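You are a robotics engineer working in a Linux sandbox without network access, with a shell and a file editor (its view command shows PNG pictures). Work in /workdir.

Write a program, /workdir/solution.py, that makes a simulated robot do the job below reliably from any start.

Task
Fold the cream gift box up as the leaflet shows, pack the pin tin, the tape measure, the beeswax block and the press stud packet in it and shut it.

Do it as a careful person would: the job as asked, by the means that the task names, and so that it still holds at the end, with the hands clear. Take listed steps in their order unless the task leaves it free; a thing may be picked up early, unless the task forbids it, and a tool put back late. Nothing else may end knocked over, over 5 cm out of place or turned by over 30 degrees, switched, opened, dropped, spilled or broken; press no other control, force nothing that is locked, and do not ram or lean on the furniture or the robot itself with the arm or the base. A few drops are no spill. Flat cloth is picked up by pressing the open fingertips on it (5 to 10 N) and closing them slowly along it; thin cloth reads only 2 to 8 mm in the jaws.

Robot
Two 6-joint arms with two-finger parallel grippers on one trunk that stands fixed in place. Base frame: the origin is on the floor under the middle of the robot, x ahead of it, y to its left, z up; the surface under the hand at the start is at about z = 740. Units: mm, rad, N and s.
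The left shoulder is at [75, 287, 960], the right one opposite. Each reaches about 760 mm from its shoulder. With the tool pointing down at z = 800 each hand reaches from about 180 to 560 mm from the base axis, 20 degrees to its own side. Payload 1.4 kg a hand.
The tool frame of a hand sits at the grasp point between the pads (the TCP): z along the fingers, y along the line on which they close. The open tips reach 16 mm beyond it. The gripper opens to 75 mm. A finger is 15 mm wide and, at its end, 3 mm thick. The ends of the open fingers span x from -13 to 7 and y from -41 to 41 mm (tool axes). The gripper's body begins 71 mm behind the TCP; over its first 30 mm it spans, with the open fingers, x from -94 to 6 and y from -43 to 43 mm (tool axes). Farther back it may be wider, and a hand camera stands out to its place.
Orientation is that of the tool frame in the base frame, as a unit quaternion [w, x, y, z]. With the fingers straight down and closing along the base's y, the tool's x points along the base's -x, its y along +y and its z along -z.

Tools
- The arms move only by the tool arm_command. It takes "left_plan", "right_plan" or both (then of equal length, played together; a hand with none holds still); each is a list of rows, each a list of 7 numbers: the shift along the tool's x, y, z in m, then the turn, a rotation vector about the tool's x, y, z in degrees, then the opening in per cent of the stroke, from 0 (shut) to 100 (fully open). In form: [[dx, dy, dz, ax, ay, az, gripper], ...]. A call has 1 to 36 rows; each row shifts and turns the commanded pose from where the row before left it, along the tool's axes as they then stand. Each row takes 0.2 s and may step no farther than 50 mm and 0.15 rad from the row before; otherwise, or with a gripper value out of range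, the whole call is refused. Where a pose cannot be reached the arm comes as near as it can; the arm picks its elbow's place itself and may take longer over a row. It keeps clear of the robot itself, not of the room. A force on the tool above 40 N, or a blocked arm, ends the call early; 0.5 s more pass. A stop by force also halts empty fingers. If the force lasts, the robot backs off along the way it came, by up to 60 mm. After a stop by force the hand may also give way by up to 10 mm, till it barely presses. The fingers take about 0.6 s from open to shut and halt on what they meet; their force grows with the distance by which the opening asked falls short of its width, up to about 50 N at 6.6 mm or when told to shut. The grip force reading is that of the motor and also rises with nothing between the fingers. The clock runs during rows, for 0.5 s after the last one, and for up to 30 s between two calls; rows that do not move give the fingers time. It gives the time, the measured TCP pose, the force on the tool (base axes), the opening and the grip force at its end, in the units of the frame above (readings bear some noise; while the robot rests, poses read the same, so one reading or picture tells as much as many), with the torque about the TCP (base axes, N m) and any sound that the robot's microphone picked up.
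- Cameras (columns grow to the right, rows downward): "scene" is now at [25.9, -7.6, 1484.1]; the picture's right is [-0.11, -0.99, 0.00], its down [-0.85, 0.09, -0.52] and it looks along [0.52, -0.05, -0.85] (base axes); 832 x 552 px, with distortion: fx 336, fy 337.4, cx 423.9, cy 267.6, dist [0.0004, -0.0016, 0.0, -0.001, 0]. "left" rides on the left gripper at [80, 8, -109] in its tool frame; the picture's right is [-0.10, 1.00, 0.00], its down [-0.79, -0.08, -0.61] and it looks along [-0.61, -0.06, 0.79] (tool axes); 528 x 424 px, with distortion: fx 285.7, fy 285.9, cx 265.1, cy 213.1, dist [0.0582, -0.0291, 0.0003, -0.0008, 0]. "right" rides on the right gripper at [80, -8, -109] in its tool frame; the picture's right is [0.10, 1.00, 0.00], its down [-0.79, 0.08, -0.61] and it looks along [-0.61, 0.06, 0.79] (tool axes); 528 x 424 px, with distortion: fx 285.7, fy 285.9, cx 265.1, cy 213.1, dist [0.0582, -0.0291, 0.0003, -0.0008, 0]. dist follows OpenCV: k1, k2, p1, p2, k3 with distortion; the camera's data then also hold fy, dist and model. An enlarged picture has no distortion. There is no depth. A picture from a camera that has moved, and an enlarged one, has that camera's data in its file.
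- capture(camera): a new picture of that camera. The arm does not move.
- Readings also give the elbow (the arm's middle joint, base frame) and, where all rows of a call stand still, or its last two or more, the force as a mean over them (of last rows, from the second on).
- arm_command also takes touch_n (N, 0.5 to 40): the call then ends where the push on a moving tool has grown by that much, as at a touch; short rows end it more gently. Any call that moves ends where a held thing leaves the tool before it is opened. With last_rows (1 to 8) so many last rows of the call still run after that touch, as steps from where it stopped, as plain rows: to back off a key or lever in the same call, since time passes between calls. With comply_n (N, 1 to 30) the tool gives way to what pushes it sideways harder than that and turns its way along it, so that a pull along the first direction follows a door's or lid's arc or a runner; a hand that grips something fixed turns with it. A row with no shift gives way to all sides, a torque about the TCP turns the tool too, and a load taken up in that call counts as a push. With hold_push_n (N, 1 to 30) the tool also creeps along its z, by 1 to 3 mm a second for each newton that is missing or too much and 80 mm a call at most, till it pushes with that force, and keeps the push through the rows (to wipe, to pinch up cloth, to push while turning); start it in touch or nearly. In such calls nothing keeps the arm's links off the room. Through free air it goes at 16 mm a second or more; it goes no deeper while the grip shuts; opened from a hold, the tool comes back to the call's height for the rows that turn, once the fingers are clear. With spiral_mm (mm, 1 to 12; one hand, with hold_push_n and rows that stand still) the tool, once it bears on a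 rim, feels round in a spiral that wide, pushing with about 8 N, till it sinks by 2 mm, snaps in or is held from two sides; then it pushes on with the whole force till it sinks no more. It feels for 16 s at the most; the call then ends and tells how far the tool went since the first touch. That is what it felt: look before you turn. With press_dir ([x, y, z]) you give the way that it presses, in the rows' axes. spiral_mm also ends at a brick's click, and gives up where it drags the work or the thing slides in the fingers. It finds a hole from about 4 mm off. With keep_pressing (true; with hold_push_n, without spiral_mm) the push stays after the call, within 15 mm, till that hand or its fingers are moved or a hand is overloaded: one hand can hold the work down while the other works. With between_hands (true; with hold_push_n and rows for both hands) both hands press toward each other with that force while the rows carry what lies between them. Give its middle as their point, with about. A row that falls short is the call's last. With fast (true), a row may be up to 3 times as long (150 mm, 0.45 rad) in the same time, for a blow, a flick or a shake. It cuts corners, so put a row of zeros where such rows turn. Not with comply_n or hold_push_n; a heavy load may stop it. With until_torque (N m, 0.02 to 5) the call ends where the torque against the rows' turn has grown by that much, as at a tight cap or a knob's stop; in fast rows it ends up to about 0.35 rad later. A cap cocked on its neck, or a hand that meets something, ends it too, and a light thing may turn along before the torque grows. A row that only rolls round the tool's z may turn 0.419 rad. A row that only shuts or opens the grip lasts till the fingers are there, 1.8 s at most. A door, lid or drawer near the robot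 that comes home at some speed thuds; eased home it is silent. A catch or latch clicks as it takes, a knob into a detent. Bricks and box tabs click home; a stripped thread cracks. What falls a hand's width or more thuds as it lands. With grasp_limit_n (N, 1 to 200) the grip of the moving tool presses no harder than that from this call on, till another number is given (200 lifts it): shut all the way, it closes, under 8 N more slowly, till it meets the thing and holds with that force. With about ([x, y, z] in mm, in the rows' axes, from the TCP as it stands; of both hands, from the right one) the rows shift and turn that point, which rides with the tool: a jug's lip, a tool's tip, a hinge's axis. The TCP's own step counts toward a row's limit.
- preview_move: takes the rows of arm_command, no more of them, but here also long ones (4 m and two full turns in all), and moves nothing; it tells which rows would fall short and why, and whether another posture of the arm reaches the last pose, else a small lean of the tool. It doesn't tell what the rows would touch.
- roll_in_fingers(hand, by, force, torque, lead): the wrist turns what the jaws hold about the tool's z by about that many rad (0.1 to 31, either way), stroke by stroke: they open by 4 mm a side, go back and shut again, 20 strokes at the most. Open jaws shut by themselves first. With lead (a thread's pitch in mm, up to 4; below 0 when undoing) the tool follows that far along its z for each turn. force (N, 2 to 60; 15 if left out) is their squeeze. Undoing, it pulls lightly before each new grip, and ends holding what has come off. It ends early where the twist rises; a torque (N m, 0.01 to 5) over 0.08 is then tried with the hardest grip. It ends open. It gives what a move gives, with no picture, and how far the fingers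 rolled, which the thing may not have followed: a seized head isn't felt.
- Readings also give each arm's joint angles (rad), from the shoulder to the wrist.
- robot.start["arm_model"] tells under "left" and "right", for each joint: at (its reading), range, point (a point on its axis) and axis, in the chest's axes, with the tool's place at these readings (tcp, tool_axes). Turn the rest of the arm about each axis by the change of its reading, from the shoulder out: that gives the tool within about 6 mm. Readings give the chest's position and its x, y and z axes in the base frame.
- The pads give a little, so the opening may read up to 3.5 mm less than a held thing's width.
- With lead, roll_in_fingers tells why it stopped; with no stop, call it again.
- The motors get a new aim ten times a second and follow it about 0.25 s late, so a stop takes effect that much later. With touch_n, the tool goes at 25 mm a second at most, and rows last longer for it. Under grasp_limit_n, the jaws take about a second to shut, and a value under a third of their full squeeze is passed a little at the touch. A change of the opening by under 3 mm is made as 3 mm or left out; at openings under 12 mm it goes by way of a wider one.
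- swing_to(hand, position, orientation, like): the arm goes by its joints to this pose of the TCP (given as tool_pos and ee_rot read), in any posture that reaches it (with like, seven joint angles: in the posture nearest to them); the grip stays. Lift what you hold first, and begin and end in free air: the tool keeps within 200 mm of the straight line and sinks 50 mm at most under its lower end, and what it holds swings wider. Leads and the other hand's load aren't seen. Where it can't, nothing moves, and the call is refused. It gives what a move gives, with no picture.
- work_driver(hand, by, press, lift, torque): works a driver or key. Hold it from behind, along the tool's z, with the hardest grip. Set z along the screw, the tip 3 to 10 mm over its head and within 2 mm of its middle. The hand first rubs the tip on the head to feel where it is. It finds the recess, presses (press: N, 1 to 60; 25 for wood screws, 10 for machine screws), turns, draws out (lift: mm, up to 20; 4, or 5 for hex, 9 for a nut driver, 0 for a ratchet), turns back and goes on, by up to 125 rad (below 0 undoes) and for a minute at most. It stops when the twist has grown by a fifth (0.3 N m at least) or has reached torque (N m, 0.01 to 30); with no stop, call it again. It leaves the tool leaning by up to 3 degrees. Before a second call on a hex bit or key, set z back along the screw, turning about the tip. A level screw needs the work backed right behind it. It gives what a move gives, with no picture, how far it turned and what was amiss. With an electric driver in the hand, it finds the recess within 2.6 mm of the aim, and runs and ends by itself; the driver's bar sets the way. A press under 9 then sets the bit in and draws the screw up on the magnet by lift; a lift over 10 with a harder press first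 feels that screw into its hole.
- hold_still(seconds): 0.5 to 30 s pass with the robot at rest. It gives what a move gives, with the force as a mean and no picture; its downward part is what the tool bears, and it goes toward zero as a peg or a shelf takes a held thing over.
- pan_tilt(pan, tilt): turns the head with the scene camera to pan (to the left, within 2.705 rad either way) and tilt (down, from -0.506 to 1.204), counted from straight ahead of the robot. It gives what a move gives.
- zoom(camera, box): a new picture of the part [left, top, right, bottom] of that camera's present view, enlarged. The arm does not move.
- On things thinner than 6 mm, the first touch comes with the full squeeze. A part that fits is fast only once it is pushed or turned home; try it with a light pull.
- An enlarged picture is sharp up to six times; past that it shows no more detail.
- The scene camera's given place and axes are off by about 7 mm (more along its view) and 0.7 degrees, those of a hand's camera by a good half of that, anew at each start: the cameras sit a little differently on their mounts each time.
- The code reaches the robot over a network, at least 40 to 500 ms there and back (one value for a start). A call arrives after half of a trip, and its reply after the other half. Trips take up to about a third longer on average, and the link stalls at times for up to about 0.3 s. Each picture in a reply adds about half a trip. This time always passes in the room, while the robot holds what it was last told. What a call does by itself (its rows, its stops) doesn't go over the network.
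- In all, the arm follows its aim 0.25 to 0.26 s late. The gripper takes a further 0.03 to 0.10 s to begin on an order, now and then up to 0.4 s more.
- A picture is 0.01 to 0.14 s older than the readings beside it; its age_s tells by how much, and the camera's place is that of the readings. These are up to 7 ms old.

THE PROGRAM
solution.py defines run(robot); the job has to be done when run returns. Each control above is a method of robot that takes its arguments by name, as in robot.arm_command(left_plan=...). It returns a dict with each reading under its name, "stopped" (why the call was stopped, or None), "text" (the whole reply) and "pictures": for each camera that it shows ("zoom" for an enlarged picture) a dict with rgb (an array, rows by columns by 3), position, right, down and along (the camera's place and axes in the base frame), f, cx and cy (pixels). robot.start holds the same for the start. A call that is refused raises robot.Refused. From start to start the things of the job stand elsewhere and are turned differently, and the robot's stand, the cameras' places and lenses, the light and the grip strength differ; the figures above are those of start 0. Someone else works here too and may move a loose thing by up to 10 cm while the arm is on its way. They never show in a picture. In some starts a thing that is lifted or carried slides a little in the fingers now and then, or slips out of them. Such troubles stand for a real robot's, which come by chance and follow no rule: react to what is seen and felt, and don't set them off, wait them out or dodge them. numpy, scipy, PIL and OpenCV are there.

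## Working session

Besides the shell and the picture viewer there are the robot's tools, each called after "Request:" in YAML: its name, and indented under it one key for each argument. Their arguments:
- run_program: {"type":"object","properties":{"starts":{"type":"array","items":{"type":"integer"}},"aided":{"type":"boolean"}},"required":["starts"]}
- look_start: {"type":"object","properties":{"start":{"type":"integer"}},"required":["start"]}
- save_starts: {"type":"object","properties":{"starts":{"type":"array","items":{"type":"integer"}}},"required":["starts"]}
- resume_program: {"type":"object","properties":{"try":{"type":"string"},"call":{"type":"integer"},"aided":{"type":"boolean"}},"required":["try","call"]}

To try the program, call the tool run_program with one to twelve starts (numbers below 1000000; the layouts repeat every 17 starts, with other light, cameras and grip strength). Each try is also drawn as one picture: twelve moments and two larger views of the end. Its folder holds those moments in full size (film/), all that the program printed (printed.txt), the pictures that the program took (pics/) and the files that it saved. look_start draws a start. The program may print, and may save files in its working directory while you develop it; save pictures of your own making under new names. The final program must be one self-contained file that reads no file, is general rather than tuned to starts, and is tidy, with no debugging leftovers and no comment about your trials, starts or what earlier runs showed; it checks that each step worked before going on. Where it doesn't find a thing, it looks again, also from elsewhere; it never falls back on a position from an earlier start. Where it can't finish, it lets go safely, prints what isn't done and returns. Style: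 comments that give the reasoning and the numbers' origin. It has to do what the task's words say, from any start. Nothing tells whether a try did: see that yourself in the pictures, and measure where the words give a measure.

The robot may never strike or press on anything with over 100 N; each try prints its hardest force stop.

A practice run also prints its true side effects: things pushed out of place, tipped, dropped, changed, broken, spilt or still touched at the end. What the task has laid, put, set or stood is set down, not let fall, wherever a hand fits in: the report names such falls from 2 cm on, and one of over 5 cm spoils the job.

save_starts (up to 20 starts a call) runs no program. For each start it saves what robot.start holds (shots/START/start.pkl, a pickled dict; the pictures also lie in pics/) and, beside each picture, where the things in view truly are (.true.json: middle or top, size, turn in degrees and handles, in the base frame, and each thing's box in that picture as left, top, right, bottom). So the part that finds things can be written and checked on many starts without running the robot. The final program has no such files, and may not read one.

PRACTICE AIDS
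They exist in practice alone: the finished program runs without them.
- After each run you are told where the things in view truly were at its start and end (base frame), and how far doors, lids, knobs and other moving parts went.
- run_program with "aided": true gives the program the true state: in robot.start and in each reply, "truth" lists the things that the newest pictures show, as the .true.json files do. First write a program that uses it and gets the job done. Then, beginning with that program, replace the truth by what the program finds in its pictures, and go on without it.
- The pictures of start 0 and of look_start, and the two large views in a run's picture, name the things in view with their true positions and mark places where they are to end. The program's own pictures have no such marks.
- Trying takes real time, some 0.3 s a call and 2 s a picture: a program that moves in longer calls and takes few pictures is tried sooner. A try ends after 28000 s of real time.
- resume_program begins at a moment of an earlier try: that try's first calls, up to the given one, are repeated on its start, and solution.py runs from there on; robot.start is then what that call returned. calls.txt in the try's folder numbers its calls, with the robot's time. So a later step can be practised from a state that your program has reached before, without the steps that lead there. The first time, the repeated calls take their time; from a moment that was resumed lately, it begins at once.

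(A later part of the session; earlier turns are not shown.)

```bash
cd /workdir; cat dev/p1_base.py
```

```text
import re
from collections import namedtuple
from functools import partial

import cv2
import numpy as np
from scipy.spatial.transform import Rotation

X, Y, Z = np.eye(3)
SIDES = ("left", "right")
DOWN = np.diag([-1.0, 1.0, -1.0])       # fingers straight down, camera toward the robot
TIP = np.array([0.0, 0.0, 16.0])        # middle of the fingers' ends in the tool frame
TABLE_Z = 740.0
TRUNK = np.array([150.0, 845.0])        # x and z of the front top edge of the robot's stand


class Trouble(Exception):
    """A step did not work and could not be put right."""


def unit(v):
    return np.asarray(v, float) / np.linalg.norm(v)


def turn(vector):
    """Rotation matrix of a rotation vector in rad."""
    return cv2.Rodrigues(np.asarray(vector, float))[0]


def rot(axis, degrees):
    return turn(unit(axis) * np.radians(degrees))


def rotvec(matrix):
    return Rotation.from_matrix(matrix).as_rotvec()


def from_quat(q):
    return Rotation.from_quat([q[1], q[2], q[3], q[0]]).as_matrix()


def cs(degrees):
    return np.array([np.cos(np.radians(degrees)), np.sin(np.radians(degrees))])


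def bearing(vector):
    return np.degrees(np.arctan2(vector[1], vector[0]))


def heading(degrees):
    return np.r_[cs(degrees), 0.0]


def tool(yaw, lean=0.0, toward=None):
    """Fingers down with their slanted side facing `yaw`, then leant so that the tips lead to `toward`."""
    return rot(np.cross(heading(yaw if toward is None else toward), Z), lean) @ rot(Z, yaw) @ DOWN


# ---------------------------------------------------------------- arms

# A way point: where the fingertips truly go, the opening in mm and the force that they exert there.
Way = namedtuple("Way", "p R grip push", defaults=(None, None, None))

JOINTS = [0, 1, 3, 4, 5, 6]             # the third of the seven listed joints is fixed
# Dry friction keeps each joint this far (rad) behind its command, and the gears have this much play.
DEAD_BAND = np.array([0.006, 0.024, 0.016, 0.015, 0.014, 0.012])
BACKLASH = np.array([0.003, 0.001, 0.0008, 0.001, 0.0025, 0.001])
STIFFNESS = np.array([80.0, 80.0, 80.0, 10.0, 10.0, 10.0])      # N m / rad


class Arm:
    """Kinematics of one arm, and the command that its joints hold."""

    def __init__(self, start, side):
        model = start["arm_model"][side]
        chest = np.array(start["chest position"])
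        self.side = side
        self.q0 = np.array(model["at"])[JOINTS]
        self.limits = np.array(model["range"])[JOINTS]
        self.points = np.array(model["point"])[JOINTS] + chest
        self.axes = np.array([unit(a) for a in np.array(model["axis"])[JOINTS]])
        self.R0 = Rotation.from_matrix(np.array(model["tool_axes"]).T).as_matrix()
        self.tip0 = np.array(model["tcp"]) + chest + self.R0 @ TIP
        self.offset = np.zeros(6)       # true joint angles less the read ones, found from pictures
        self.lead = np.array([-DEAD_BAND, DEAD_BAND])   # command less reading, going down and going up
        self.grip = start[side + "_width"]
        self.read(start)
        self.reset()

    def read(self, reply):
        q = np.array(reply[self.side + "_joint angles"])[JOINTS]
        # The tool's place is given more finely than the angles, so it refines them.
        p, R, J, _ = self.fk(q)
        miss = np.array(reply[self.side + "_tool_pos"]) + R @ TIP - p
        self.q = q + J[:3].T @ np.linalg.solve(J[:3] @ J[:3].T + 1e4 * np.eye(3), miss)
        self.width = reply[self.side + "_width"]
        self.force = np.array(reply[self.side + "_contact_force"])

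    def reset(self):
        """Take the measured pose as the commanded one, as the robot does after a stop."""
        self.command = self.q.copy()
        self.relax()

    def relax(self):
        """Aim at where the arm stands, so that it bears on nothing."""
        self.aim = self.q.copy()        # the reading that is wanted, plus what the push adds
        self.drag = np.zeros(6)         # -1 .. 1: the way in which each joint last went
        self.way = Way(*self.pose(), self.grip, np.zeros(3))

    def fk(self, q):
        """Fingertips' place, tool axes, Jacobian and joint places."""
        R, t, points, axes = np.eye(3), np.zeros(3), [], []
        for point, axis, angle in zip(self.points, self.axes, q - self.q0):
            points.append(R @ point + t)
            axes.append(R @ axis)
            step = turn(axis * angle)
            t = t + R @ (point - step @ point)
            R = R @ step
        p, points, axes = R @ self.tip0 + t, np.array(points), np.array(axes)
        return p, R @ self.R0, np.vstack([np.cross(axes, p - points).T, axes.T]), points

    def ik(self, p, R, q):
        """Joint angles for a pose, from q on, or None."""
        weight = np.array([1, 1, 1, 200, 200, 200.0])
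        for _ in range(40):
            p1, R1, J, _ = self.fk(q)
            miss = np.r_[p - p1, cv2.Rodrigues(R @ R1.T)[0].ravel()] * weight
            if np.abs(miss).max() < 0.02:
                return q
            J = J * weight[:, None]
            step = np.linalg.solve(J.T @ J + 25 * np.eye(6), J.T @ miss)
            q = q + step * min(1.0, 0.4 / np.abs(step).max())
        return None

    def true_q(self, offset=None):
        return self.q + (self.offset if offset is None else offset) - BACKLASH * self.drag

    def pose(self):
        """Where the fingertips truly are."""
        return self.fk(self.true_q())[:2]

    def can(self, way):
        """Whether a pose is in reach, elbow up, with the hand camera clear of the trunk and the shoulder."""
        q = self.ik(way.p, way.R, self.aim + self.offset)
        if q is None or q[2] < 0.6:
            return False
        camera = way.p + way.R @ (np.array([86.0, 0.0, -116.0]) - TIP)
        return (np.all(np.abs(q - self.offset - self.limits.mean(1)) < np.ptp(self.limits, axis=1) / 2 - 0.08)
                and np.linalg.norm(np.maximum(camera[[0, 2]] - TRUNK, 0)) > 32
                and np.linalg.norm((camera - self.points[0])[:2]) > 90)

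    def radial(self, p):
        """Heading and distance of a place from the shoulder."""
        d = p[:2] - self.points[0][:2]
        return bearing(d), np.linalg.norm(d)

    def give(self, direction):
        """The tips' yield, mm per N, under a force along a direction."""
        J = self.fk(self.q)[2][:3]
        return J @ (J / STIFFNESS).T @ direction / 1000

    def steps(self, ways, speed, spin):
        """The way points cut into rows of at most `speed` mm and `spin` rad."""
        rows, a = [], self.way
        for way in ways:
            b = Way(*(old if new is None else new for old, new in zip(a, way)))
            d = rotvec(a.R.T @ b.R)
            n = int(np.ceil(max(np.linalg.norm(b.p - a.p) / speed, np.linalg.norm(d) / spin,
                                np.linalg.norm(b.push - a.push) / 5.0, 1.0)))
            rows += [Way(a.p + (b.p - a.p) * k, a.R @ turn(d * k), b.grip, a.push + (b.push - a.push) * k)
                     for k in np.arange(1, n + 1) / n]
            a = b
        return rows

    def commands(self, rows):
        """For each row (command, aim, drag): the command leads the wanted angles by the dead band."""
        out, aim, drag, q = [], self.aim, self.drag, self.aim + self.offset
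        for way in rows:
            q = self.ik(way.p, way.R, q)
            if q is None:
                raise Trouble(f"the {self.side} hand cannot reach {np.round(way.p)}")
            new = q - self.offset + self.fk(q)[2][:3].T @ way.push / 1000 / STIFFNESS
            drag = np.clip(drag + (new - aim) / 0.002, -1, 1)
            aim = new
            lead = np.abs(drag) * np.where(drag > 0, self.lead[1], self.lead[0])
            command = aim + lead + BACKLASH * drag
            if np.any(command < self.limits[:, 0]) or np.any(command > self.limits[:, 1]):
                raise Trouble(f"the {self.side} arm would pass a joint's end at {np.round(way.p)}")
            out.append((command, aim, drag))
        return out

    def row(self, q_from, q_to, grip):
        (p0, R0), (p1, R1) = self.fk(q_from)[:2], self.fk(q_to)[:2]
        shift = R0.T @ (p1 - R1 @ TIP - p0 + R0 @ TIP) / 1000
        opening = np.clip(grip / 0.75, 0, 100)
        return [float(x) for x in (*shift, *np.degrees(rotvec(R0.T @ R1)), opening)]


def row_share(row):
    """A row's size as a share of the largest allowed one (50 mm, 0.15 rad, less a margin)."""
    return max(np.linalg.norm(row[:3]) / 0.048, np.linalg.norm(row[3:6]) / 8.3)


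class Rig:
    """Moves both hands along way points."""

    def __init__(self, robot):
        self.robot = robot
        self.arms = {side: Arm(robot.start, side) for side in SIDES}
        self.clicks = 0

    def note(self, reply):
        self.clicks += str(reply.get("heard")).count("click")
        for arm in self.arms.values():
            arm.read(reply)
        return reply

    def move(self, speed=30.0, spin=0.12, rest=1, squeeze=None, settle=False, **ways):
        """Go along the way points, `speed` mm and `spin` rad a row at most, and stand for `rest` rows."""
        tracks = {side: self.arms[side].steps(w, speed, spin) for side, w in ways.items()}
        count = max(map(len, tracks.values())) + rest
        tracks = {side: t + t[-1:] * (count - len(t)) for side, t in tracks.items()}
        arms = {side: self.arms[side] for side in tracks}
        plans = {side: arms[side].commands(t) for side, t in tracks.items()}
        done = 0
        while done < count:
            rows, owners = {side: [] for side in arms}, []
            for i in range(done, count):
                # Where joints turn round, the command jumps across their dead bands: split such rows.
                parts = int(max(row_share(arm.row(arm.command, plans[s][i][0], 0)) for s, arm in arms.items())) + 1
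                if len(owners) + parts > 36:
                    break
                owners += [i] * parts
                for side, arm in arms.items():
                    qs = np.linspace(arm.command, plans[side][i][0], parts + 1)
                    rows[side] += [arm.row(a, b, tracks[side][i].grip) for a, b in zip(qs, qs[1:])]
                    arm.command, arm.aim, arm.drag = plans[side][i]
                    arm.way, arm.grip = tracks[side][i], tracks[side][i].grip
            limit, squeeze = {"grasp_limit_n": squeeze} if squeeze else {}, None
            reply = self.note(self.robot.arm_command(**{side + "_plan": r for side, r in rows.items()}, **limit))
            stop, done = reply["stopped"] or "", owners[-1] + 1
            short = re.search(r".*(out of reach|would meet).*", reply["text"])
            if "left the tool" in stop:
                # Card that is only steered between the fingers ends calls this way too: carry on.
                # Any stop sets both arms' commands back, so the other arm has to be told again too.
                for side, arm in self.arms.items():
                    if side not in arms:
                        arms[side], tracks[side] = arm, [arm.way] * count
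                        plans[side] = [(arm.command, arm.aim, arm.drag)] * count
                    arm.command = arm.q.copy()
                row = re.search(r"row (\d+)", stop)
                done = min(owners[min(int(row[1]), len(owners)) - 1 if row else -1] + 1, count - 1)
            elif stop or short:
                for arm in self.arms.values() if stop else arms.values():
                    arm.reset()
                raise Trouble(stop or short[0])
        if settle:
            self.settle(*ways)

    def wait(self, seconds):
        self.note(self.robot.hold_still(seconds=seconds))

    def let_go(self, side, opening):
        """Take the load off the arm first, so that it does not spring away when the jaws open."""
        self.arms[side].relax()
        self.move(rest=0, **{side: [Way(None)]})
        self.move(rest=3, squeeze=200, **{side: [Way(None, grip=opening)]})

    def settle(self, *sides, within=1.0, tries=3):
        """In free air: learn the dead bands from what is left over, till the tips are where they should be."""
        for _ in range(tries):
            late = [s for s in sides
                    if np.linalg.norm(self.arms[s].pose()[0] - self.arms[s].way.p) > within]
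            if not late:
                return
            for arm in (self.arms[s] for s in late):
                left_over = arm.aim - (arm.q - BACKLASH * arm.drag)
                if np.any(np.abs(left_over) > 2 * DEAD_BAND + 0.01):
                    # Too much for friction: the robot's command is not where it was thought to be.
                    arm.command = arm.command - left_over
                    continue
                for j in np.flatnonzero(np.abs(left_over) > 0.001):
                    if abs(arm.drag[j]) == 1:
                        k = int(arm.drag[j] > 0)
                        arm.lead[k, j] += 0.8 * left_over[j]
                    if left_over[j] * arm.drag[j] > 0 or abs(left_over[j]) > 0.003:
                        arm.drag[j] = np.sign(left_over[j])
                arm.lead = np.clip(arm.lead, [-2 * DEAD_BAND, 0.3 * DEAD_BAND], [-0.3 * DEAD_BAND, 2 * DEAD_BAND])
            self.move(rest=1, **{s: [Way(None)] for s in late})
```

```bash
cd /workdir; cat dev/p2_model.py
```

```text
# ---------------------------------------------------------------- the box

def mirrored(half):
    return half + [(-u, v) for u, v in half[::-1]]


def blank_panels():
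    """name: (parent, a point on the crease, the way the panel extends from it, outline), measured on the flat blank.

    u runs across the box, away from the robot; v runs from the lid to the front wall.
    """
    panels = {
        "base": ("table", (0, 80.0), (0, -1), mirrored([(96, 79.6), (96, -79.6)])),
        "front": ("base", (0, 79.6), (0, 1), mirrored([(96, 134.6), (96, 79.6)])),
        "rim": ("front", (0, 134.6), (0, 1), mirrored([(93, 139.4), (93, 134.6)])),
        "inner": ("rim", (0, 139.4), (0, 1), mirrored([(35.5, 192.5), (37, 194.3), (68.5, 194.3), (70, 192.5),
                                                       (90.5, 192.5), (93, 139.4)])),
        "back": ("base", (0, -79.6), (0, -1), mirrored([(96, -79.6), (96, -134.6)])),
        "lid": ("back", (0, -134.6), (0, -1), mirrored([(92.4, -134.6), (92.4, -286)])),
        "flap": ("lid", (0, -286), (0, -1), mirrored([(88, -286), (76, -333.5)])),
    }
    ear = [(97.5, 77.3), (97.5, 136.3), (139.5, 136.3), (149.5, 116.5), (149.5, 77.3)]
    wing = [(92.4, -138.5), (102, -140.5), (111, -146), (121, -157), (130, -171), (140, -191), (140, -263),
            (92.4, -281)]
    for name, s in (("far", 1), ("near", -1)):
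        panels[name] = ("base", (96 * s, 0), (s, 0), [(u * s, v) for u, v in
                                                     ((96, 77.3), (151, 77.3), (151, -77.3), (96, -77.3))])
        for end, t in (("front", 1), ("back", -1)):
            panels[f"{name} {end} ear"] = (name, (0, 77.3 * t), (0, t), [(u * s, v * t) for u, v in ear])
        panels[name + " wing"] = ("lid", (92.4 * s, 0), (s, 0), [(u * s, v) for u, v in wing])
    return panels


PANELS = blank_panels()
CREASES = list(PANELS)      # the base's "crease" is its front edge on the table, about which the tray is tipped
CARD = 1.6      # thickness, mm


def edge_samples(step=4.0):
    """Points along all panels' edges on the flat blank: place, direction, outward normal, panel's index."""
    out = []
    for index, (_, _, _, outline) in enumerate(PANELS.values()):
        corners = np.c_[np.array(outline, float), np.zeros(len(outline))]
        sense = np.sign(np.cross(corners, np.roll(corners, -1, 0))[:, 2].sum())
        for a, b in zip(corners, np.roll(corners, -1, 0)):
            length, along = np.linalg.norm(b - a), unit(b - a)
            out += [(a + along * s, along, np.cross(along, Z) * sense, index)
                    for s in np.arange(3.0, length - 2.9, step)]
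    return [np.array(column) for column in zip(*out)]


def within(outline, u, v):
    inside = np.zeros(len(u), bool)
    for (u0, v0), (u1, v1) in zip(outline, outline[1:] + outline[:1]):
        if v0 != v1:
            inside ^= ((v0 > v) != (v1 > v)) & (u < u0 + (v - v0) * (u1 - u0) / (v1 - v0))
    return inside


EDGE_POINT, EDGE_ALONG, EDGE_OUT, EDGE_PANEL = edge_samples()
# Cut edges, as against creases: no other panel adjoins them.
EDGE_CUT = ~np.any([within(panel[3], *(EDGE_POINT + 0.5 * EDGE_OUT)[:, :2].T) for panel in PANELS.values()], 0)
CORNERS = [np.c_[panel[3], np.zeros(len(panel[3]))] for panel in PANELS.values()]


def panel_frames(place, angles):
    """Rotation and shift that carry each panel from the flat blank into the room."""
    frames = {"table": (turn(Z * place[2]), np.array([place[0], place[1], TABLE_Z + CARD / 2]))}
    for name, angle in zip(CREASES, angles):
        parent, point, way, _ = PANELS[name]
        (R, t), point = frames[parent], np.array([*point, 0.0])
        step = turn(np.array([way[1], -way[0], 0.0]) * angle)
        frames[name] = (R @ step, t + R @ (point - step @ point))
    del frames["table"]
    return frames


def corners(frames):
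    return [points @ R.T + t for points, (R, t) in zip(CORNERS, frames.values())]


def hidden(frames, eye, points, beyond=False):
    """Which sight lines meet a panel before their point (with `beyond`: anywhere)."""
    met = np.zeros(len(points), bool)
    for name, (R, t) in frames.items():
        a, d = (eye - t) @ R, (points - eye) @ R
        share = -a[2] / np.where(np.abs(d[:, 2]) < 1e-6, 1e-6, d[:, 2])
        met |= (within(PANELS[name][3], *(a[:2] + share[:, None] * d[:, :2]).T) & (share > 0)
                & (beyond | (share < 1 - 1.5 / np.linalg.norm(d, axis=1))))
    return met


# ---------------------------------------------------------------- the things to pack

# Length and width in mm; the tint (see View) and the share of it from which a pixel counts. That share is
# higher where shaded card or the floor has a paler form of the same tint.
Item = namedtuple("Item", "size round tint share")
ITEMS = {
    "press stud packet": Item((60, 40), False, (-0.14, 0.19), 0.55),
    "pin tin": Item((48, 48), True, (1.17, -0.27), 0.68),
    "beeswax block": Item((55, 34), False, (0.49, -1.07), 0.76),
    "tape measure": Item((50, 50), True, (-0.43, -0.59), 0.5),
}
ITEM_HEIGHT = 18.5
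Sighting = namedtuple("Sighting", "xy yaw score")      # yaw: the heading of the long side


def outside(item, yaw, dx, dy):
    """How far points at these offsets from a thing's middle lie outside its footprint (below 0: inside)."""
    if item.round:
        return np.hypot(dx, dy) - item.size[0] / 2
    c, s = cs(yaw)
    return np.maximum(np.abs(c * dx + s * dy) - item.size[0] / 2, np.abs(c * dy - s * dx) - item.size[1] / 2)


# ---------------------------------------------------------------- pictures

def table_colour(rgb):
    """The log colour of the blue table, which is the bluest large thing in a picture."""
    log = np.log(cv2.GaussianBlur(rgb.astype(np.float32), (0, 0), 2) + 6).reshape(-1, 3)
    log = log[log[:, 2] > np.percentile(log[:, 2], 25)]     # dark pixels have no telling colour
    blueness = log[:, 2] - log[:, 0]
    return np.median(log[blueness > np.percentile(blueness, 95) - 0.15], 0)


class View:
    """A picture with its lens, and the place and axes (columns: right, down, along) given for its camera."""

    def __init__(self, picture, camera, table):
        self.camera, self.rgb = camera, picture["rgb"]
        # Tint: log(red / green) and log(blue / green), less the table's in that camera, which takes out the
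        # light and the colour cast. Grey is then at about (0.23, -0.14) and the card at (0.29, -0.30).
        self.log = np.log(cv2.GaussianBlur(self.rgb.astype(np.float32), (0, 0), 0.7) + 6)
        red, green, blue = np.moveaxis(self.log - table, -1, 0)
        red, blue = red - green, blue - green
        self.tint, self.warm = np.dstack([red, blue]), red - blue
        self.table = (self.warm < 0.22) & (blue > -0.2)
        self.card = ((self.warm > 0.46) & (blue < -0.2) & (blue > -0.85) & (red > 0.12) & (red < 0.2 - 0.6 * blue)
                     & (green > -0.45))
        self.f = np.array([picture["f"], picture.get("fy", picture["f"])])
        self.centre = np.array([picture["cx"], picture["cy"]])
        self.dist = np.array(picture.get("dist", np.zeros(5)))
        self.p = np.array(picture["position"], float)
        self.R = Rotation.from_matrix(np.c_[picture["right"], picture["down"], picture["along"]]).as_matrix()

    def pixels(self, points):
        """Pixels of points given in the camera's axes."""
        x, y = np.moveaxis(points[..., :2] / np.maximum(points[..., 2:], 1.0), -1, 0)
        k1, k2, p1, p2, _ = self.dist
        r2 = np.minimum(x * x + y * y, 2.0)     # the lens model holds only inside the picture
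        g = 1 + k1 * r2 + k2 * r2 * r2
        return self.centre + self.f * np.stack([x * g + 2 * p1 * x * y + p2 * (r2 + 2 * x * x),
                                                y * g + 2 * p2 * x * y + p1 * (r2 + 2 * y * y)], -1)

    def likeness(self, item):
        """For each pixel, from 0 to 1, how like a thing's colour it is."""
        tint = np.float32(item.tint)
        share = self.tint @ tint / (tint @ tint)
        off = np.linalg.norm(self.tint - share[..., None] * tint, axis=-1) / np.linalg.norm(tint)
        return np.clip((share - item.share) / 0.2 + 0.5, 0, 1) * (off < 0.35 * share + 0.04 / np.linalg.norm(tint))

    def inside(self, px, margin=3):
        size = np.array(self.rgb.shape[1::-1])
        return np.all((px > margin) & (px < size - 1 - margin), -1)


def sample(image, px):
    px = px.astype(np.float32)
    return cv2.remap(image, px[..., 0], px[..., 1], cv2.INTER_LINEAR, borderMode=cv2.BORDER_REPLICATE)


# The estimate's parts: joint offsets and camera mounts (shift, turn), the box's x, y and turn, its creases,
# and what a single picture's camera pose is off by beyond that.
OFFSET = {"left": slice(0, 6), "right": slice(6, 12)}
MOUNT = {"left": slice(12, 18), "right": slice(18, 24), "scene": slice(24, 30)}
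PLACE, FOLDS, JITTER = slice(30, 33), slice(33, 33 + len(CREASES)), slice(33 + len(CREASES), 39 + len(CREASES))
APEX = np.array([[6.3, -39.0, 15.0], [6.3, 39.0, 15.0]])    # the open fingers' ends as the hand camera sees them


class Estimate:
    """An iterated Kalman filter over the robot's errors and the box's state, fed with edges in pictures."""

    def __init__(self, rig):
        self.rig = rig
        self.x, spread = np.zeros(JITTER.stop), np.full(JITTER.stop, 1e-4)
        for side in SIDES:
            spread[OFFSET[side]] = [0.02, 0.03, 0.03, 0.05, 0.04, 0.05]
            spread[MOUNT[side]] = [4, 4, 4, 0.006, 0.006, 0.006]
        spread[MOUNT["scene"]] = [6, 6, 9, 0.011, 0.011, 0.011]
        self.P = np.diag(spread ** 2)

    def forget(self, part, spread, value=None):
        self.P[part, :] = self.P[:, part] = 0
        index = np.arange(len(self.x))[part]
        self.P[index, index] = np.square(spread)
        if value is not None:
            self.x[part] = value

    def loosen(self, part, spread):
        index = np.arange(len(self.x))[part]
        self.P[index, index] += np.square(spread)

    def camera_pose(self, view, x=None):
        x = self.x if x is None else x
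        p, R, mount = view.p, view.R, x[MOUNT[view.camera]]
        p, R = p + R @ mount[:3], R @ turn(mount[3:])
        if view.camera in SIDES:
            arm = self.rig.arms[view.camera]
            (p0, R0), (p1, R1) = arm.fk(arm.q)[:2], arm.fk(arm.true_q(x[OFFSET[view.camera]]))[:2]
            step = turn(x[JITTER][3:]) @ R1 @ R0.T
            p, R = p1 + x[JITTER][:3] + step @ (p - p0), step @ R
        return p, R

    def edge_points(self, x, chosen, lift):
        frames = panel_frames(x[PLACE], x[FOLDS])
        R, t = (np.array([f[k] for f in frames.values()])[EDGE_PANEL[chosen]] for k in (0, 1))
        return np.einsum("nij,nj->ni", R, EDGE_POINT[chosen] + lift) + t

    def update(self, residual, parts, x, noise, robust=True):
        """Gauss-Newton on the prior and robustly weighted residuals; gives the new state and its covariance."""
        index = np.concatenate([np.arange(len(x))[part] for part in parts])
        information = np.linalg.inv(self.P)
        for _ in range(2):
            e = residual(x)
            J = np.zeros((len(e), len(x)))
            for i in index:
                nudged = x.copy()
                nudged[i] += 1e-4
                J[:, i] = (residual(nudged) - e) / 1e-4
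            step = np.zeros(len(x))
            for _ in range(4):
                w = 1 / (1 + robust * ((e + J @ step) / noise) ** 2) ** 2 / noise ** 2
                H = J.T @ (w[:, None] * J) + information
                step = -np.linalg.solve(H, J.T @ (w * e) + information @ (x - self.x))
            x = x + step
        return x, np.linalg.inv(H)

    def accept(self, x, P):
        self.x, self.P = x, (P + P.T) / 2
        for side, arm in self.rig.arms.items():
            # The arm stays where it is, so its way point moves with the new offsets.
            q = arm.ik(arm.way.p, arm.way.R, arm.aim + arm.offset)
            p, R = arm.fk(q - arm.offset + x[OFFSET[side]])[:2]
            arm.offset, arm.way = x[OFFSET[side]].copy(), arm.way._replace(p=p, R=R)

    def see_fingertips(self, view):
        """The open fingers' ends in a hand's picture tell where its camera sits."""
        arm = self.rig.arms[view.camera]
        p, R = arm.fk(arm.q)[:2]
        points = (p + (APEX - TIP) @ R.T - view.p) @ view.R

        def predict(x):
            mount = x[MOUNT[view.camera]]
            return view.pixels((points - mount[:3]) @ turn(mount[3:]))

        found = [finger_apex(view.rgb.max(2).astype(np.float32), px) for px in predict(self.x)]
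        if any(px is None for px in found):
            return False
        self.accept(*self.update(lambda x: (predict(x) - found).ravel(), [MOUNT[view.camera]], self.x, 1.0, False))
        return True

    def see_outline(self, view, reach, guess=None):
        """Fit the card's outline against the blue table; gives the number of edge points that agree."""
        self.forget(JITTER, [0.8] * 3 + [0.003] * 3, 0.0)
        red, light = np.exp(view.log[..., 0]), np.exp(view.log[..., 1])
        parts = [MOUNT[view.camera], PLACE, FOLDS]
        if view.camera in SIDES:
            parts += [OFFSET[view.camera], JITTER]
        x = self.x if guess is None else guess
        for span in [s for s in (48, 24, 12, 6, 4) if s <= reach]:
            chosen, lift, px, normal = self.silhouette(view, x)
            t = np.arange(-span - 3, span + 3.1, 0.5)
            line = px[:, None] + normal[:, None] * t[:, None]
            w, l, r = (sample(image, line) for image in (view.warm, light, red))
            # Card inside, table outside; a much darker outside is a finger.
            step = (r[:, 5:-7] - r[:, 7:-5]) * ((w[:, :-12] > 0.44) & (w[:, 12:] < 0.25)
                                                & (l[:, 12:] > 0.3 * l[:, :-12]))
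            k, i = step[:, 1:-1].argmax(1) + 1, np.arange(len(px))
            bend = np.minimum(-1e-3, step[i, k - 1] - 2 * step[i, k] + step[i, k + 1])
            target = px + normal * (t[6:-6][k] + 0.25 * (step[i, k - 1] - step[i, k + 1]) / bend)[:, None]
            good = step[i, k] > 8
            if good.sum() < 20:
                return 0
            chosen, lift, target, normal = chosen[good], lift[good], target[good], normal[good]

            def residual(x):
                p, R = self.camera_pose(view, x)
                return ((view.pixels((self.edge_points(x, chosen, lift) - p) @ R) - target) * normal).sum(1)

            x, P = self.update(residual, parts, x, span / 4)
        self.accept(x, P)
        return int((np.abs(residual(x)) < 1.5).sum())

    def silhouette(self, view, x):
        """The edge samples on the box's outline in a picture: indices, lift to the card's face, pixels, normals."""
        p, R = self.camera_pose(view, x)
        frames = panel_frames(x[PLACE], x[FOLDS])
        every = np.arange(len(EDGE_POINT))
        point = self.edge_points(x, every, 0.0)
        along, out, up = (self.edge_points(x, every, d) - point for d in (EDGE_ALONG, EDGE_OUT, Z))
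        across = np.cross(point - p, along)
        across *= (np.sign((across * out).sum(1)) / np.linalg.norm(across, axis=1))[:, None]
        clear = ~hidden(frames, p, point + 2.5 * across, beyond=True)
        lift = np.sign((across * up).sum(1))[:, None] * Z * CARD / 2
        local = (self.edge_points(x, every, lift) - p) @ R
        px = view.pixels(local)
        tangent = view.pixels(local + along @ R) - px
        normal = np.c_[tangent[:, 1], -tangent[:, 0]] / (np.linalg.norm(tangent, axis=1)[:, None] + 1e-9)
        normal *= np.sign(((view.pixels(local + across @ R) - px) * normal).sum(1))[:, None]
        keep = clear & (local[:, 2] > 30) & view.inside(px)
        return every[keep], lift[keep], px[keep], normal[keep]

    def misfit(self, view):
        """A function of the state: in mm^2, the table that the box would cover less the card that it covers."""
        p, R = self.camera_pose(view)
        area = (2 * np.linalg.norm(np.r_[self.x[PLACE][:2], TABLE_Z] - p) / view.f[0]) ** 2
        evidence = area * (view.table.astype(np.float32) - view.card)[::2, ::2]
        # Card before card shows only by its cut edges, which are thin lines poor in blue.
        line = cv2.morphologyEx(view.log[..., 2], cv2.MORPH_BLACKHAT, np.ones((7, 7)))
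        amid_card = (cv2.blur(np.float32(view.card), (9, 9)) > 0.3) & (cv2.blur(np.float32(view.table), (9, 9)) < 0.1)
        line = (cv2.dilate(np.clip(line / 0.4, 0, 1), np.ones((3, 3))) - 0.3) * amid_card
        cut = np.flatnonzero(EDGE_CUT)

        def cost(x, lines):
            frames = panel_frames(x[PLACE], x[FOLDS])
            covered = np.zeros(evidence.shape, np.uint8)
            for points in corners(frames):
                cv2.fillPoly(covered, [np.int32(view.pixels((points - p) @ R) * 4)], 1, shift=3)
            total = evidence[covered > 0].sum()
            if lines:
                points = self.edge_points(x, cut, 0.0)
                points = points[(self.edge_points(x, cut, EDGE_OUT[cut]) - points)[:, 2] > 0.5]     # facing up
                points = points[~hidden(frames, p, points + Z)]
                if len(points):
                    total -= 25 * sample(line, view.pixels((points - p) @ R)[None]).sum()
            return total

        return cost

    def see_box(self, view, anywhere=False):
        """Search for the box's place and its uncertain creases, then fit them finely."""
        cost, spread = self.misfit(view), np.sqrt(np.diag(self.P))
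        moves = np.vstack([np.zeros(3), np.eye(3), -np.eye(3)]) * [1, 1, 0.007]

        def ranked(x, index, values, lines=False, pull=0.0):
            trials = np.tile(x, (len(values), 1))
            trials[:, index] = values
            return trials[np.argsort([cost(t, lines) + pull * ((t - self.x)[index] ** 2).sum() for t in trials],
                                     kind="stable")]

        def climb(x, steps):
            for step in steps:
                x = ranked(x, PLACE, x[PLACE] + step * moves)[0]
            for i in range(FOLDS.start, FOLDS.stop):
                if spread[i] > 0.04:
                    # Where nothing shows, a slight pull keeps the crease at what is expected.
                    values = self.x[i] + np.arange(-3 * spread[i], 3 * spread[i], 0.03)
                    x = ranked(x, i, np.clip(values, -1.1, 1.95), True, 8 / spread[i] ** 2)[0]
            return x

        starts = [self.x]
        if anywhere:
            # The blank is nearly symmetric, so the best place for every heading is followed up.
            starts = [ranked(self.x, PLACE, [(x, y, yaw) for x in range(260, 600, 45) for y in range(-480, 140, 45)])[0]
                      for yaw in np.arange(-np.pi, np.pi, 0.3)]
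        found = [climb(climb(x, (24,) * 5 + (12, 12, 12, 6, 6, 6, 3, 3, 3)), (3, 3, 1.5, 1.5)) for x in starts]
        before, fits = (self.x, self.P), [(39, self.x, self.P)]     # fewer than 40 edge points prove nothing
        for x in sorted(found, key=lambda x: cost(x, False))[:8]:
            self.x, self.P = (a.copy() for a in before)
            self.loosen(PLACE, x[PLACE] - self.x[PLACE])
            self.x[FOLDS] = x[FOLDS]
            fits.append((self.see_outline(view, 24 if anywhere else 6, x), self.x, self.P))
        count, x, P = max(fits, key=lambda fit: fit[0])
        self.accept(x, P)
        return count

    def from_above(self, view, image, xs, ys, z):
        """An image of a view laid onto the level plane at z, with rows along x; 0 where it is out of view."""
        p, R = self.camera_pose(view)
        local = (np.stack(np.broadcast_arrays(xs[:, None], ys[None], z), -1) - p) @ R
        px = view.pixels(local)
        return sample(image.astype(np.float32), px) * (view.inside(px, 0) & (local[..., 2] > 30))

    def find_item(self, view, item, middle, half, step):
        """The best match of a thing's footprint within `half` mm of `middle`, or None."""
        xs, ys = (c + np.arange(-h - 45, h + 45, step) for c, h in zip(middle, half))
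        # What has the thing's colour both at the height of its top and of its foot is its footprint.
        like = view.likeness(item)
        like = np.minimum(*(self.from_above(view, like, xs, ys, TABLE_Z + z) for z in (1.0, ITEM_HEIGHT)))
        offsets = np.arange(-(44 // step), 44 // step + 1) * step
        found = []
        for yaw in [0] if item.round else range(0, 180, 3):
            d = outside(item, yaw, offsets[:, None], offsets[None])
            template = np.float32(np.clip(-d / 2, -1, 1) * (d < 8))
            score = cv2.filter2D(like, -1, template / template[d < 0].sum(), borderType=cv2.BORDER_CONSTANT)
            i, j = np.unravel_index(score.argmax(), score.shape)
            found.append(Sighting(np.array([xs[i], ys[j]]), yaw, score[i, j]))
        found = max(found, key=lambda sighting: sighting.score)
        return found if found.score > 0.35 else None


def finger_apex(bright, guess):
    """The topmost point of the dark finger near a pixel, or None where the background is dark too."""
    x0, y0 = int(guess[0]) - 30, int(guess[1]) - 30
    patch = bright[y0:y0 + 75, x0:x0 + 61]
    dark = (patch < np.percentile(patch[55:], 10) * 1.5 + 12).astype(np.uint8)
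    labels = cv2.connectedComponents(dark)[1]
    if not dark[-3:].any():
        return None
    ys, xs = np.nonzero(labels == np.bincount(labels[-3:][dark[-3:] > 0]).argmax())
    top = ys.min()
    ends = xs[ys < top + 4]
    if not 4 <= top <= 60 or np.ptp(ends) > 12 or not 2 <= ends.mean() <= 58:
        return None
    middle = round(ends.mean())
    column = patch[top - 4:top + 6, middle - 1:middle + 2].mean(1)
    high, low = column[0], column[-2:].mean()
    if high < 1.6 * low:
        return None
    return np.array([x0 + ends.mean(), y0 + top - 4.5 + np.clip((column - low) / (high - low), 0, 1).sum()])
```

```bash
cd /workdir; cat dev/p3_place.py
```

```text
# ---------------------------------------------------------------- moving and looking

NO_PUSH = np.zeros(3)
# Out of the head camera's view of the work.
PARK = {"left": Way(np.array([330.0, 380.0, 960.0]), DOWN, 75, NO_PUSH),
        "right": Way(np.array([300.0, -480.0, 960.0]), tool(-30), 75, NO_PUSH)}
HEAD = (-0.1, 1.1)      # pan and tilt that show the whole table
# Shift in x and y, height, twist and tilt of the hand: different enough to tell the joints' errors apart.
CALIBRATION_VIEWS = ((0, 0, 130, 0, 0), (30, 40, 110, -55, 10), (-20, 40, 110, 55, 10), (0, 60, 90, 0, 25))


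def place_of(x, y, degrees):
    return np.array([x, y, np.radians(degrees)], float)


def carried(way, before, after):
    """A way point taken along by a panel that moves from one frame to another."""
    step = after[0] @ before[0].T
    return way._replace(p=step @ (way.p - before[1]) + after[1], R=step @ way.R)


def backed(way, distance, up=0.0):
    """A way point drawn back along the fingers, bearing on nothing."""
    return way._replace(p=way.p - distance * way.R[:, 2] + up * Z, push=NO_PUSH)


class Workplace:
    """Moves given in the box's frame (u, v, height over the table), and the looks that keep that frame true."""

    def __init__(self, robot):
        self.robot, self.rig = robot, Rig(robot)
        self.arms, self.est = self.rig.arms, Estimate(self.rig)
        self.tables = {camera: table_colour(picture["rgb"]) for camera, picture in robot.start["pictures"].items()}
        self.scene = None       # the head camera's whole view
        self.goal = None        # where the blank is folded

    @property
    def place(self):
        return self.est.x[PLACE].copy()

    @property
    def axes(self):
        return turn(Z * self.place[2])

    @property
    def origin(self):
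        return np.r_[self.place[:2], TABLE_Z]

    def angle(self, crease):
        return np.degrees(self.est.x[FOLDS][CREASES.index(crease)])

    def expect(self, crease, degrees, spread=1.0):
        i = FOLDS.start + CREASES.index(crease)
        self.est.forget(slice(i, i + 1), np.radians(spread), np.radians(degrees))

    def frame(self, panel, angles=(), place=None):
        """A panel's frame as it is, or as it would be with some creases at other angles."""
        angles = dict(angles)
        return panel_frames(self.place if place is None else place,
                            np.radians([angles.get(name, self.angle(name)) for name in CREASES]))[panel]

    def at(self, p, R, grip=None, push=NO_PUSH, point=TIP):
        """The way point that puts a point of the tool at a place of the box's frame."""
        R = self.axes @ R
        return Way(self.origin + self.axes @ p - R @ (point - TIP), R, grip, self.axes @ push)

    def where(self, side, point=TIP):
        """The place of a point of the tool in the box's frame."""
        p, R = self.arms[side].pose()
        return (p + R @ (point - TIP) - self.origin) @ self.axes

    @staticmethod
    def astride(frame, spot, pointing, flip, grip, above=0.0):
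        """Jaws either side of a panel; the spot and the fingers' heading are given on the flat blank."""
        (R, t), z, y = frame, heading(pointing), flip * Z
        return Way(R @ np.r_[spot, above] + t, R @ np.c_[np.cross(y, z), y, z], grip, NO_PUSH)

    def go(self, side, *ways, **options):
        self.rig.move(**{side: list(ways)}, **options)

    def shut(self, side, force=200):
        """Shut the jaws; tells whether card is between them (it reads about 1.2 mm, nothing reads 0)."""
        self.go(side, Way(None, grip=0), rest=4 if force == 200 else 6, squeeze=force)
        return self.arms[side].width > 0.5

    def park(self, side):
        """Straight up over everything that stands on the table, then aside."""
        way = self.arms[side].way
        if np.linalg.norm(way.p - PARK[side].p) > 60:
            up = backed(way, 0, max(0.0, TABLE_Z + 110 - way.p[2]))
            self.go(side, *[up] * bool(self.arms[side].can(up)), PARK[side], speed=35)

    def picture(self, camera):
        return View(self.robot.capture(camera=camera)["pictures"][camera], camera, self.tables[camera])

    def turn_head(self, pan, tilt):
        self.robot.pan_tilt(pan=pan, tilt=tilt)
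        self.scene = self.picture("scene")

    def zoom(self, points, margin):
        """An enlarged picture from the head round some points, with a margin in pixels of the whole view."""
        px = self.scene.pixels((points - self.scene.p) @ self.scene.R)
        middle, half = (px.max(0) + px.min(0)) / 2, np.ptp(px, axis=0) / 2 + margin
        size = np.array(self.scene.rgb.shape[1::-1]) - 1
        half = size * min(0.5, (half / size).max())
        middle = np.clip(middle, half, size - half)
        reply = self.robot.zoom(camera="scene", box=[int(c) for c in (*(middle - half), *(middle + half))])
        return View(reply["pictures"]["zoom"], "scene", self.tables["scene"])

    def look(self):
        """Find the box again: it creeps under the fingers, and someone may have moved it."""
        self.est.loosen(PLACE, [6, 6, 0.04])
        for margin in (28, 90):
            view = self.zoom(np.vstack(corners(panel_frames(self.place, self.est.x[FOLDS]))), margin)
            before = self.place
            if self.est.see_box(view) >= 60 and (margin > 28 or np.linalg.norm((self.place - before)[:2]) < 35):
                return
        raise Trouble("the box is not where it was, and is not to be seen nearby")

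    def find_blank(self):
        for side in SIDES:
            self.park(side)
        for pan in (0.0, -0.4, 0.4):
            self.turn_head(HEAD[0] + pan, HEAD[1])
            self.est.forget(PLACE, [300, 300, 3], [400, -150, 0])
            # Walls and floor can have the card's colour too, so only what the table surrounds counts.
            table = cv2.findNonZero(cv2.morphologyEx(np.uint8(self.scene.table), cv2.MORPH_OPEN, np.ones((15, 15))))
            if table is not None:
                self.scene.card &= cv2.fillPoly(np.zeros(self.scene.card.shape), [cv2.convexHull(table)], 1) > 0
            found = self.est.see_box(self.scene, anywhere=True) >= 150
            if found:
                break
        else:
            raise Trouble("the flat box is not to be seen")
        if pan:
            self.turn_head(*HEAD)
        self.look()

    def choose_place(self):
        """The box is folded where both arms reach all round it, as far out as the leaflet leaves room."""
        xs, ys = np.arange(400.0, 680, 4), np.arange(-480.0, 160, 4)
        view = self.zoom(np.array([[x, y, TABLE_Z] for x in xs[[0, -1]] for y in ys[[0, -1]]]), 10)
        free = np.uint8(self.est.from_above(view, view.table, xs, ys, TABLE_Z) > 0.5)
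        for points in corners(panel_frames(self.place, self.est.x[FOLDS])):
            cv2.fillPoly(free, [np.int32((points[:, 1::-1] - [ys[0], xs[0]]) / 4)], 1)
        # Of what covers the table, only the leaflet is wider than 140 mm.
        leaflet = cv2.morphologyEx(1 - cv2.morphologyEx(free, cv2.MORPH_CLOSE, np.ones((4, 4))), cv2.MORPH_OPEN,
                                   np.ones((9, 35)), borderType=cv2.BORDER_CONSTANT, borderValue=0)
        room = cv2.distanceTransform(1 - leaflet, cv2.DIST_L2, 5)
        # The blank's far edge, and the fingers that push the far wall and its ears.
        outermost = np.array([(140, -263), (140, -191), (150, -116), (151, -50), (165, 25), (160, 110)])
        for x in range(390, 355, -5):
            self.goal = place_of(x, -110, 10)
            cells = (self.goal[:2] + outermost @ turn(-Z * self.goal[2])[:2, :2] - [xs[0], ys[0]]) / 4
            if room[tuple(np.int32(cells).T)].min() > 14 / 4:
                break

    def calibrate(self):
        """Fit each arm's joint errors (centimetres at the tips) to its camera's views of the flat blank."""
        for side, sign in (("right", -1), ("left", 1)):
            arm, good = self.arms[side], 0
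            self.est.loosen(OFFSET[side], 0.004)
            for x, y, height, twist, tilt in CALIBRATION_VIEWS:
                target = self.origin + [x, sign * (y + 30) - 30, height]
                azimuth, distance = arm.radial(target)
                # A blank out of reach is looked at from afar.
                target -= heading(azimuth) * max(0.0, distance - 560)
                lean = np.clip((distance - 380) / 6, 0, 45) + tilt
                ways = (Way(target + up * Z, tool(azimuth + twist * k, min(lean + more, 55), azimuth), 75, NO_PUSH)
                        for k, more, up in ((1, 0, 0), (1, 10, 0), (0.5, 10, 0), (1, -10, 30), (0.5, 20, 0)))
                way = next(filter(arm.can, ways), None)
                if way is not None:
                    self.go(side, way, speed=40, rest=2)
                    self.rig.settle(side, within=3)
                    view = self.picture(side)
                    self.est.see_fingertips(view)
                    good += self.est.see_outline(view, 48) >= 40
            self.park(side)
            if good < 2:
                raise Trouble(f"the {side} hand's camera does not make out the flat box")

    def lean_out(self, side, p):
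        """Fingers down at a place, leant as far as the reach needs."""
        azimuth, distance = self.arms[side].radial(p)
        return tool(azimuth, np.clip((distance - 440) / 4.2, 15 if distance > 300 else 0, 46))

    def slide_blank(self):
        """Drag the flat blank to its place of work under the fingertips: two hands turn it, one only shifts it."""
        def way(side, place, height, force=0.0):
            p = np.r_[place[:2], TABLE_Z + height] + turn(Z * place[2]) @ np.r_[spots[side], 0]
            return Way(p, self.lean_out(side, p), 0, -force * Z)

        for _ in range(7):
            start, end = self.place, self.goal.copy()
            if np.linalg.norm((end - start)[:2]) < 10 and abs(end[2] - start[2]) < 0.06:
                return
            end[2] = start[2] + np.clip(end[2] - start[2], -0.9, 0.9)
            spots = {"left": (0, 105), "right": (0, -200)}
            if not all(self.arms[s].can(way(s, place, z)) for s in SIDES for place in (start, end) for z in (2, 70)):
                spots, end[2] = {"right": (0, -60)}, start[2]       # the blank's centre of area
            self.rig.move(**{s: [way(s, start, 70)] for s in spots})
            self.look()
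            if np.linalg.norm((self.place - start)[:2]) > 15:
                continue
            self.rig.move(speed=15, settle=True, **{s: [way(s, start, 10)] for s in spots})
            # With 7 N the rubber tips hold the card far better than the table does.
            self.rig.move(speed=3, **{s: [way(s, start, 2, 7)] for s in spots})
            spots = {s: self.where(s)[:2] for s in spots}
            path = np.linspace(start, end, 5)[1:]
            self.rig.move(speed=8, **{s: [way(s, place, 2, 7) for place in path] for s in spots})
            for _ in range(3):
                lags = {s: (way(s, end, 2).p - self.arms[s].pose()[0]) * [1, 1, 0] for s in spots}
                if max(map(np.linalg.norm, lags.values())) < 4:
                    break
                self.rig.move(speed=5, **{s: [Way(self.arms[s].way.p + lags[s])] for s in spots})
            tips = {s: self.arms[s].pose()[0] for s in spots}
            self.rig.move(speed=15, **{s: [Way(p + 3 * Z, push=NO_PUSH), Way(p + 70 * Z)] for s, p in tips.items()})
            self.rig.move(speed=40, **{s: [PARK[s]] for s in spots})
            self.est.forget(PLACE, [10, 10, 0.05], end)
            self.look()
        raise Trouble("the flat box does not follow the fingers")
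```

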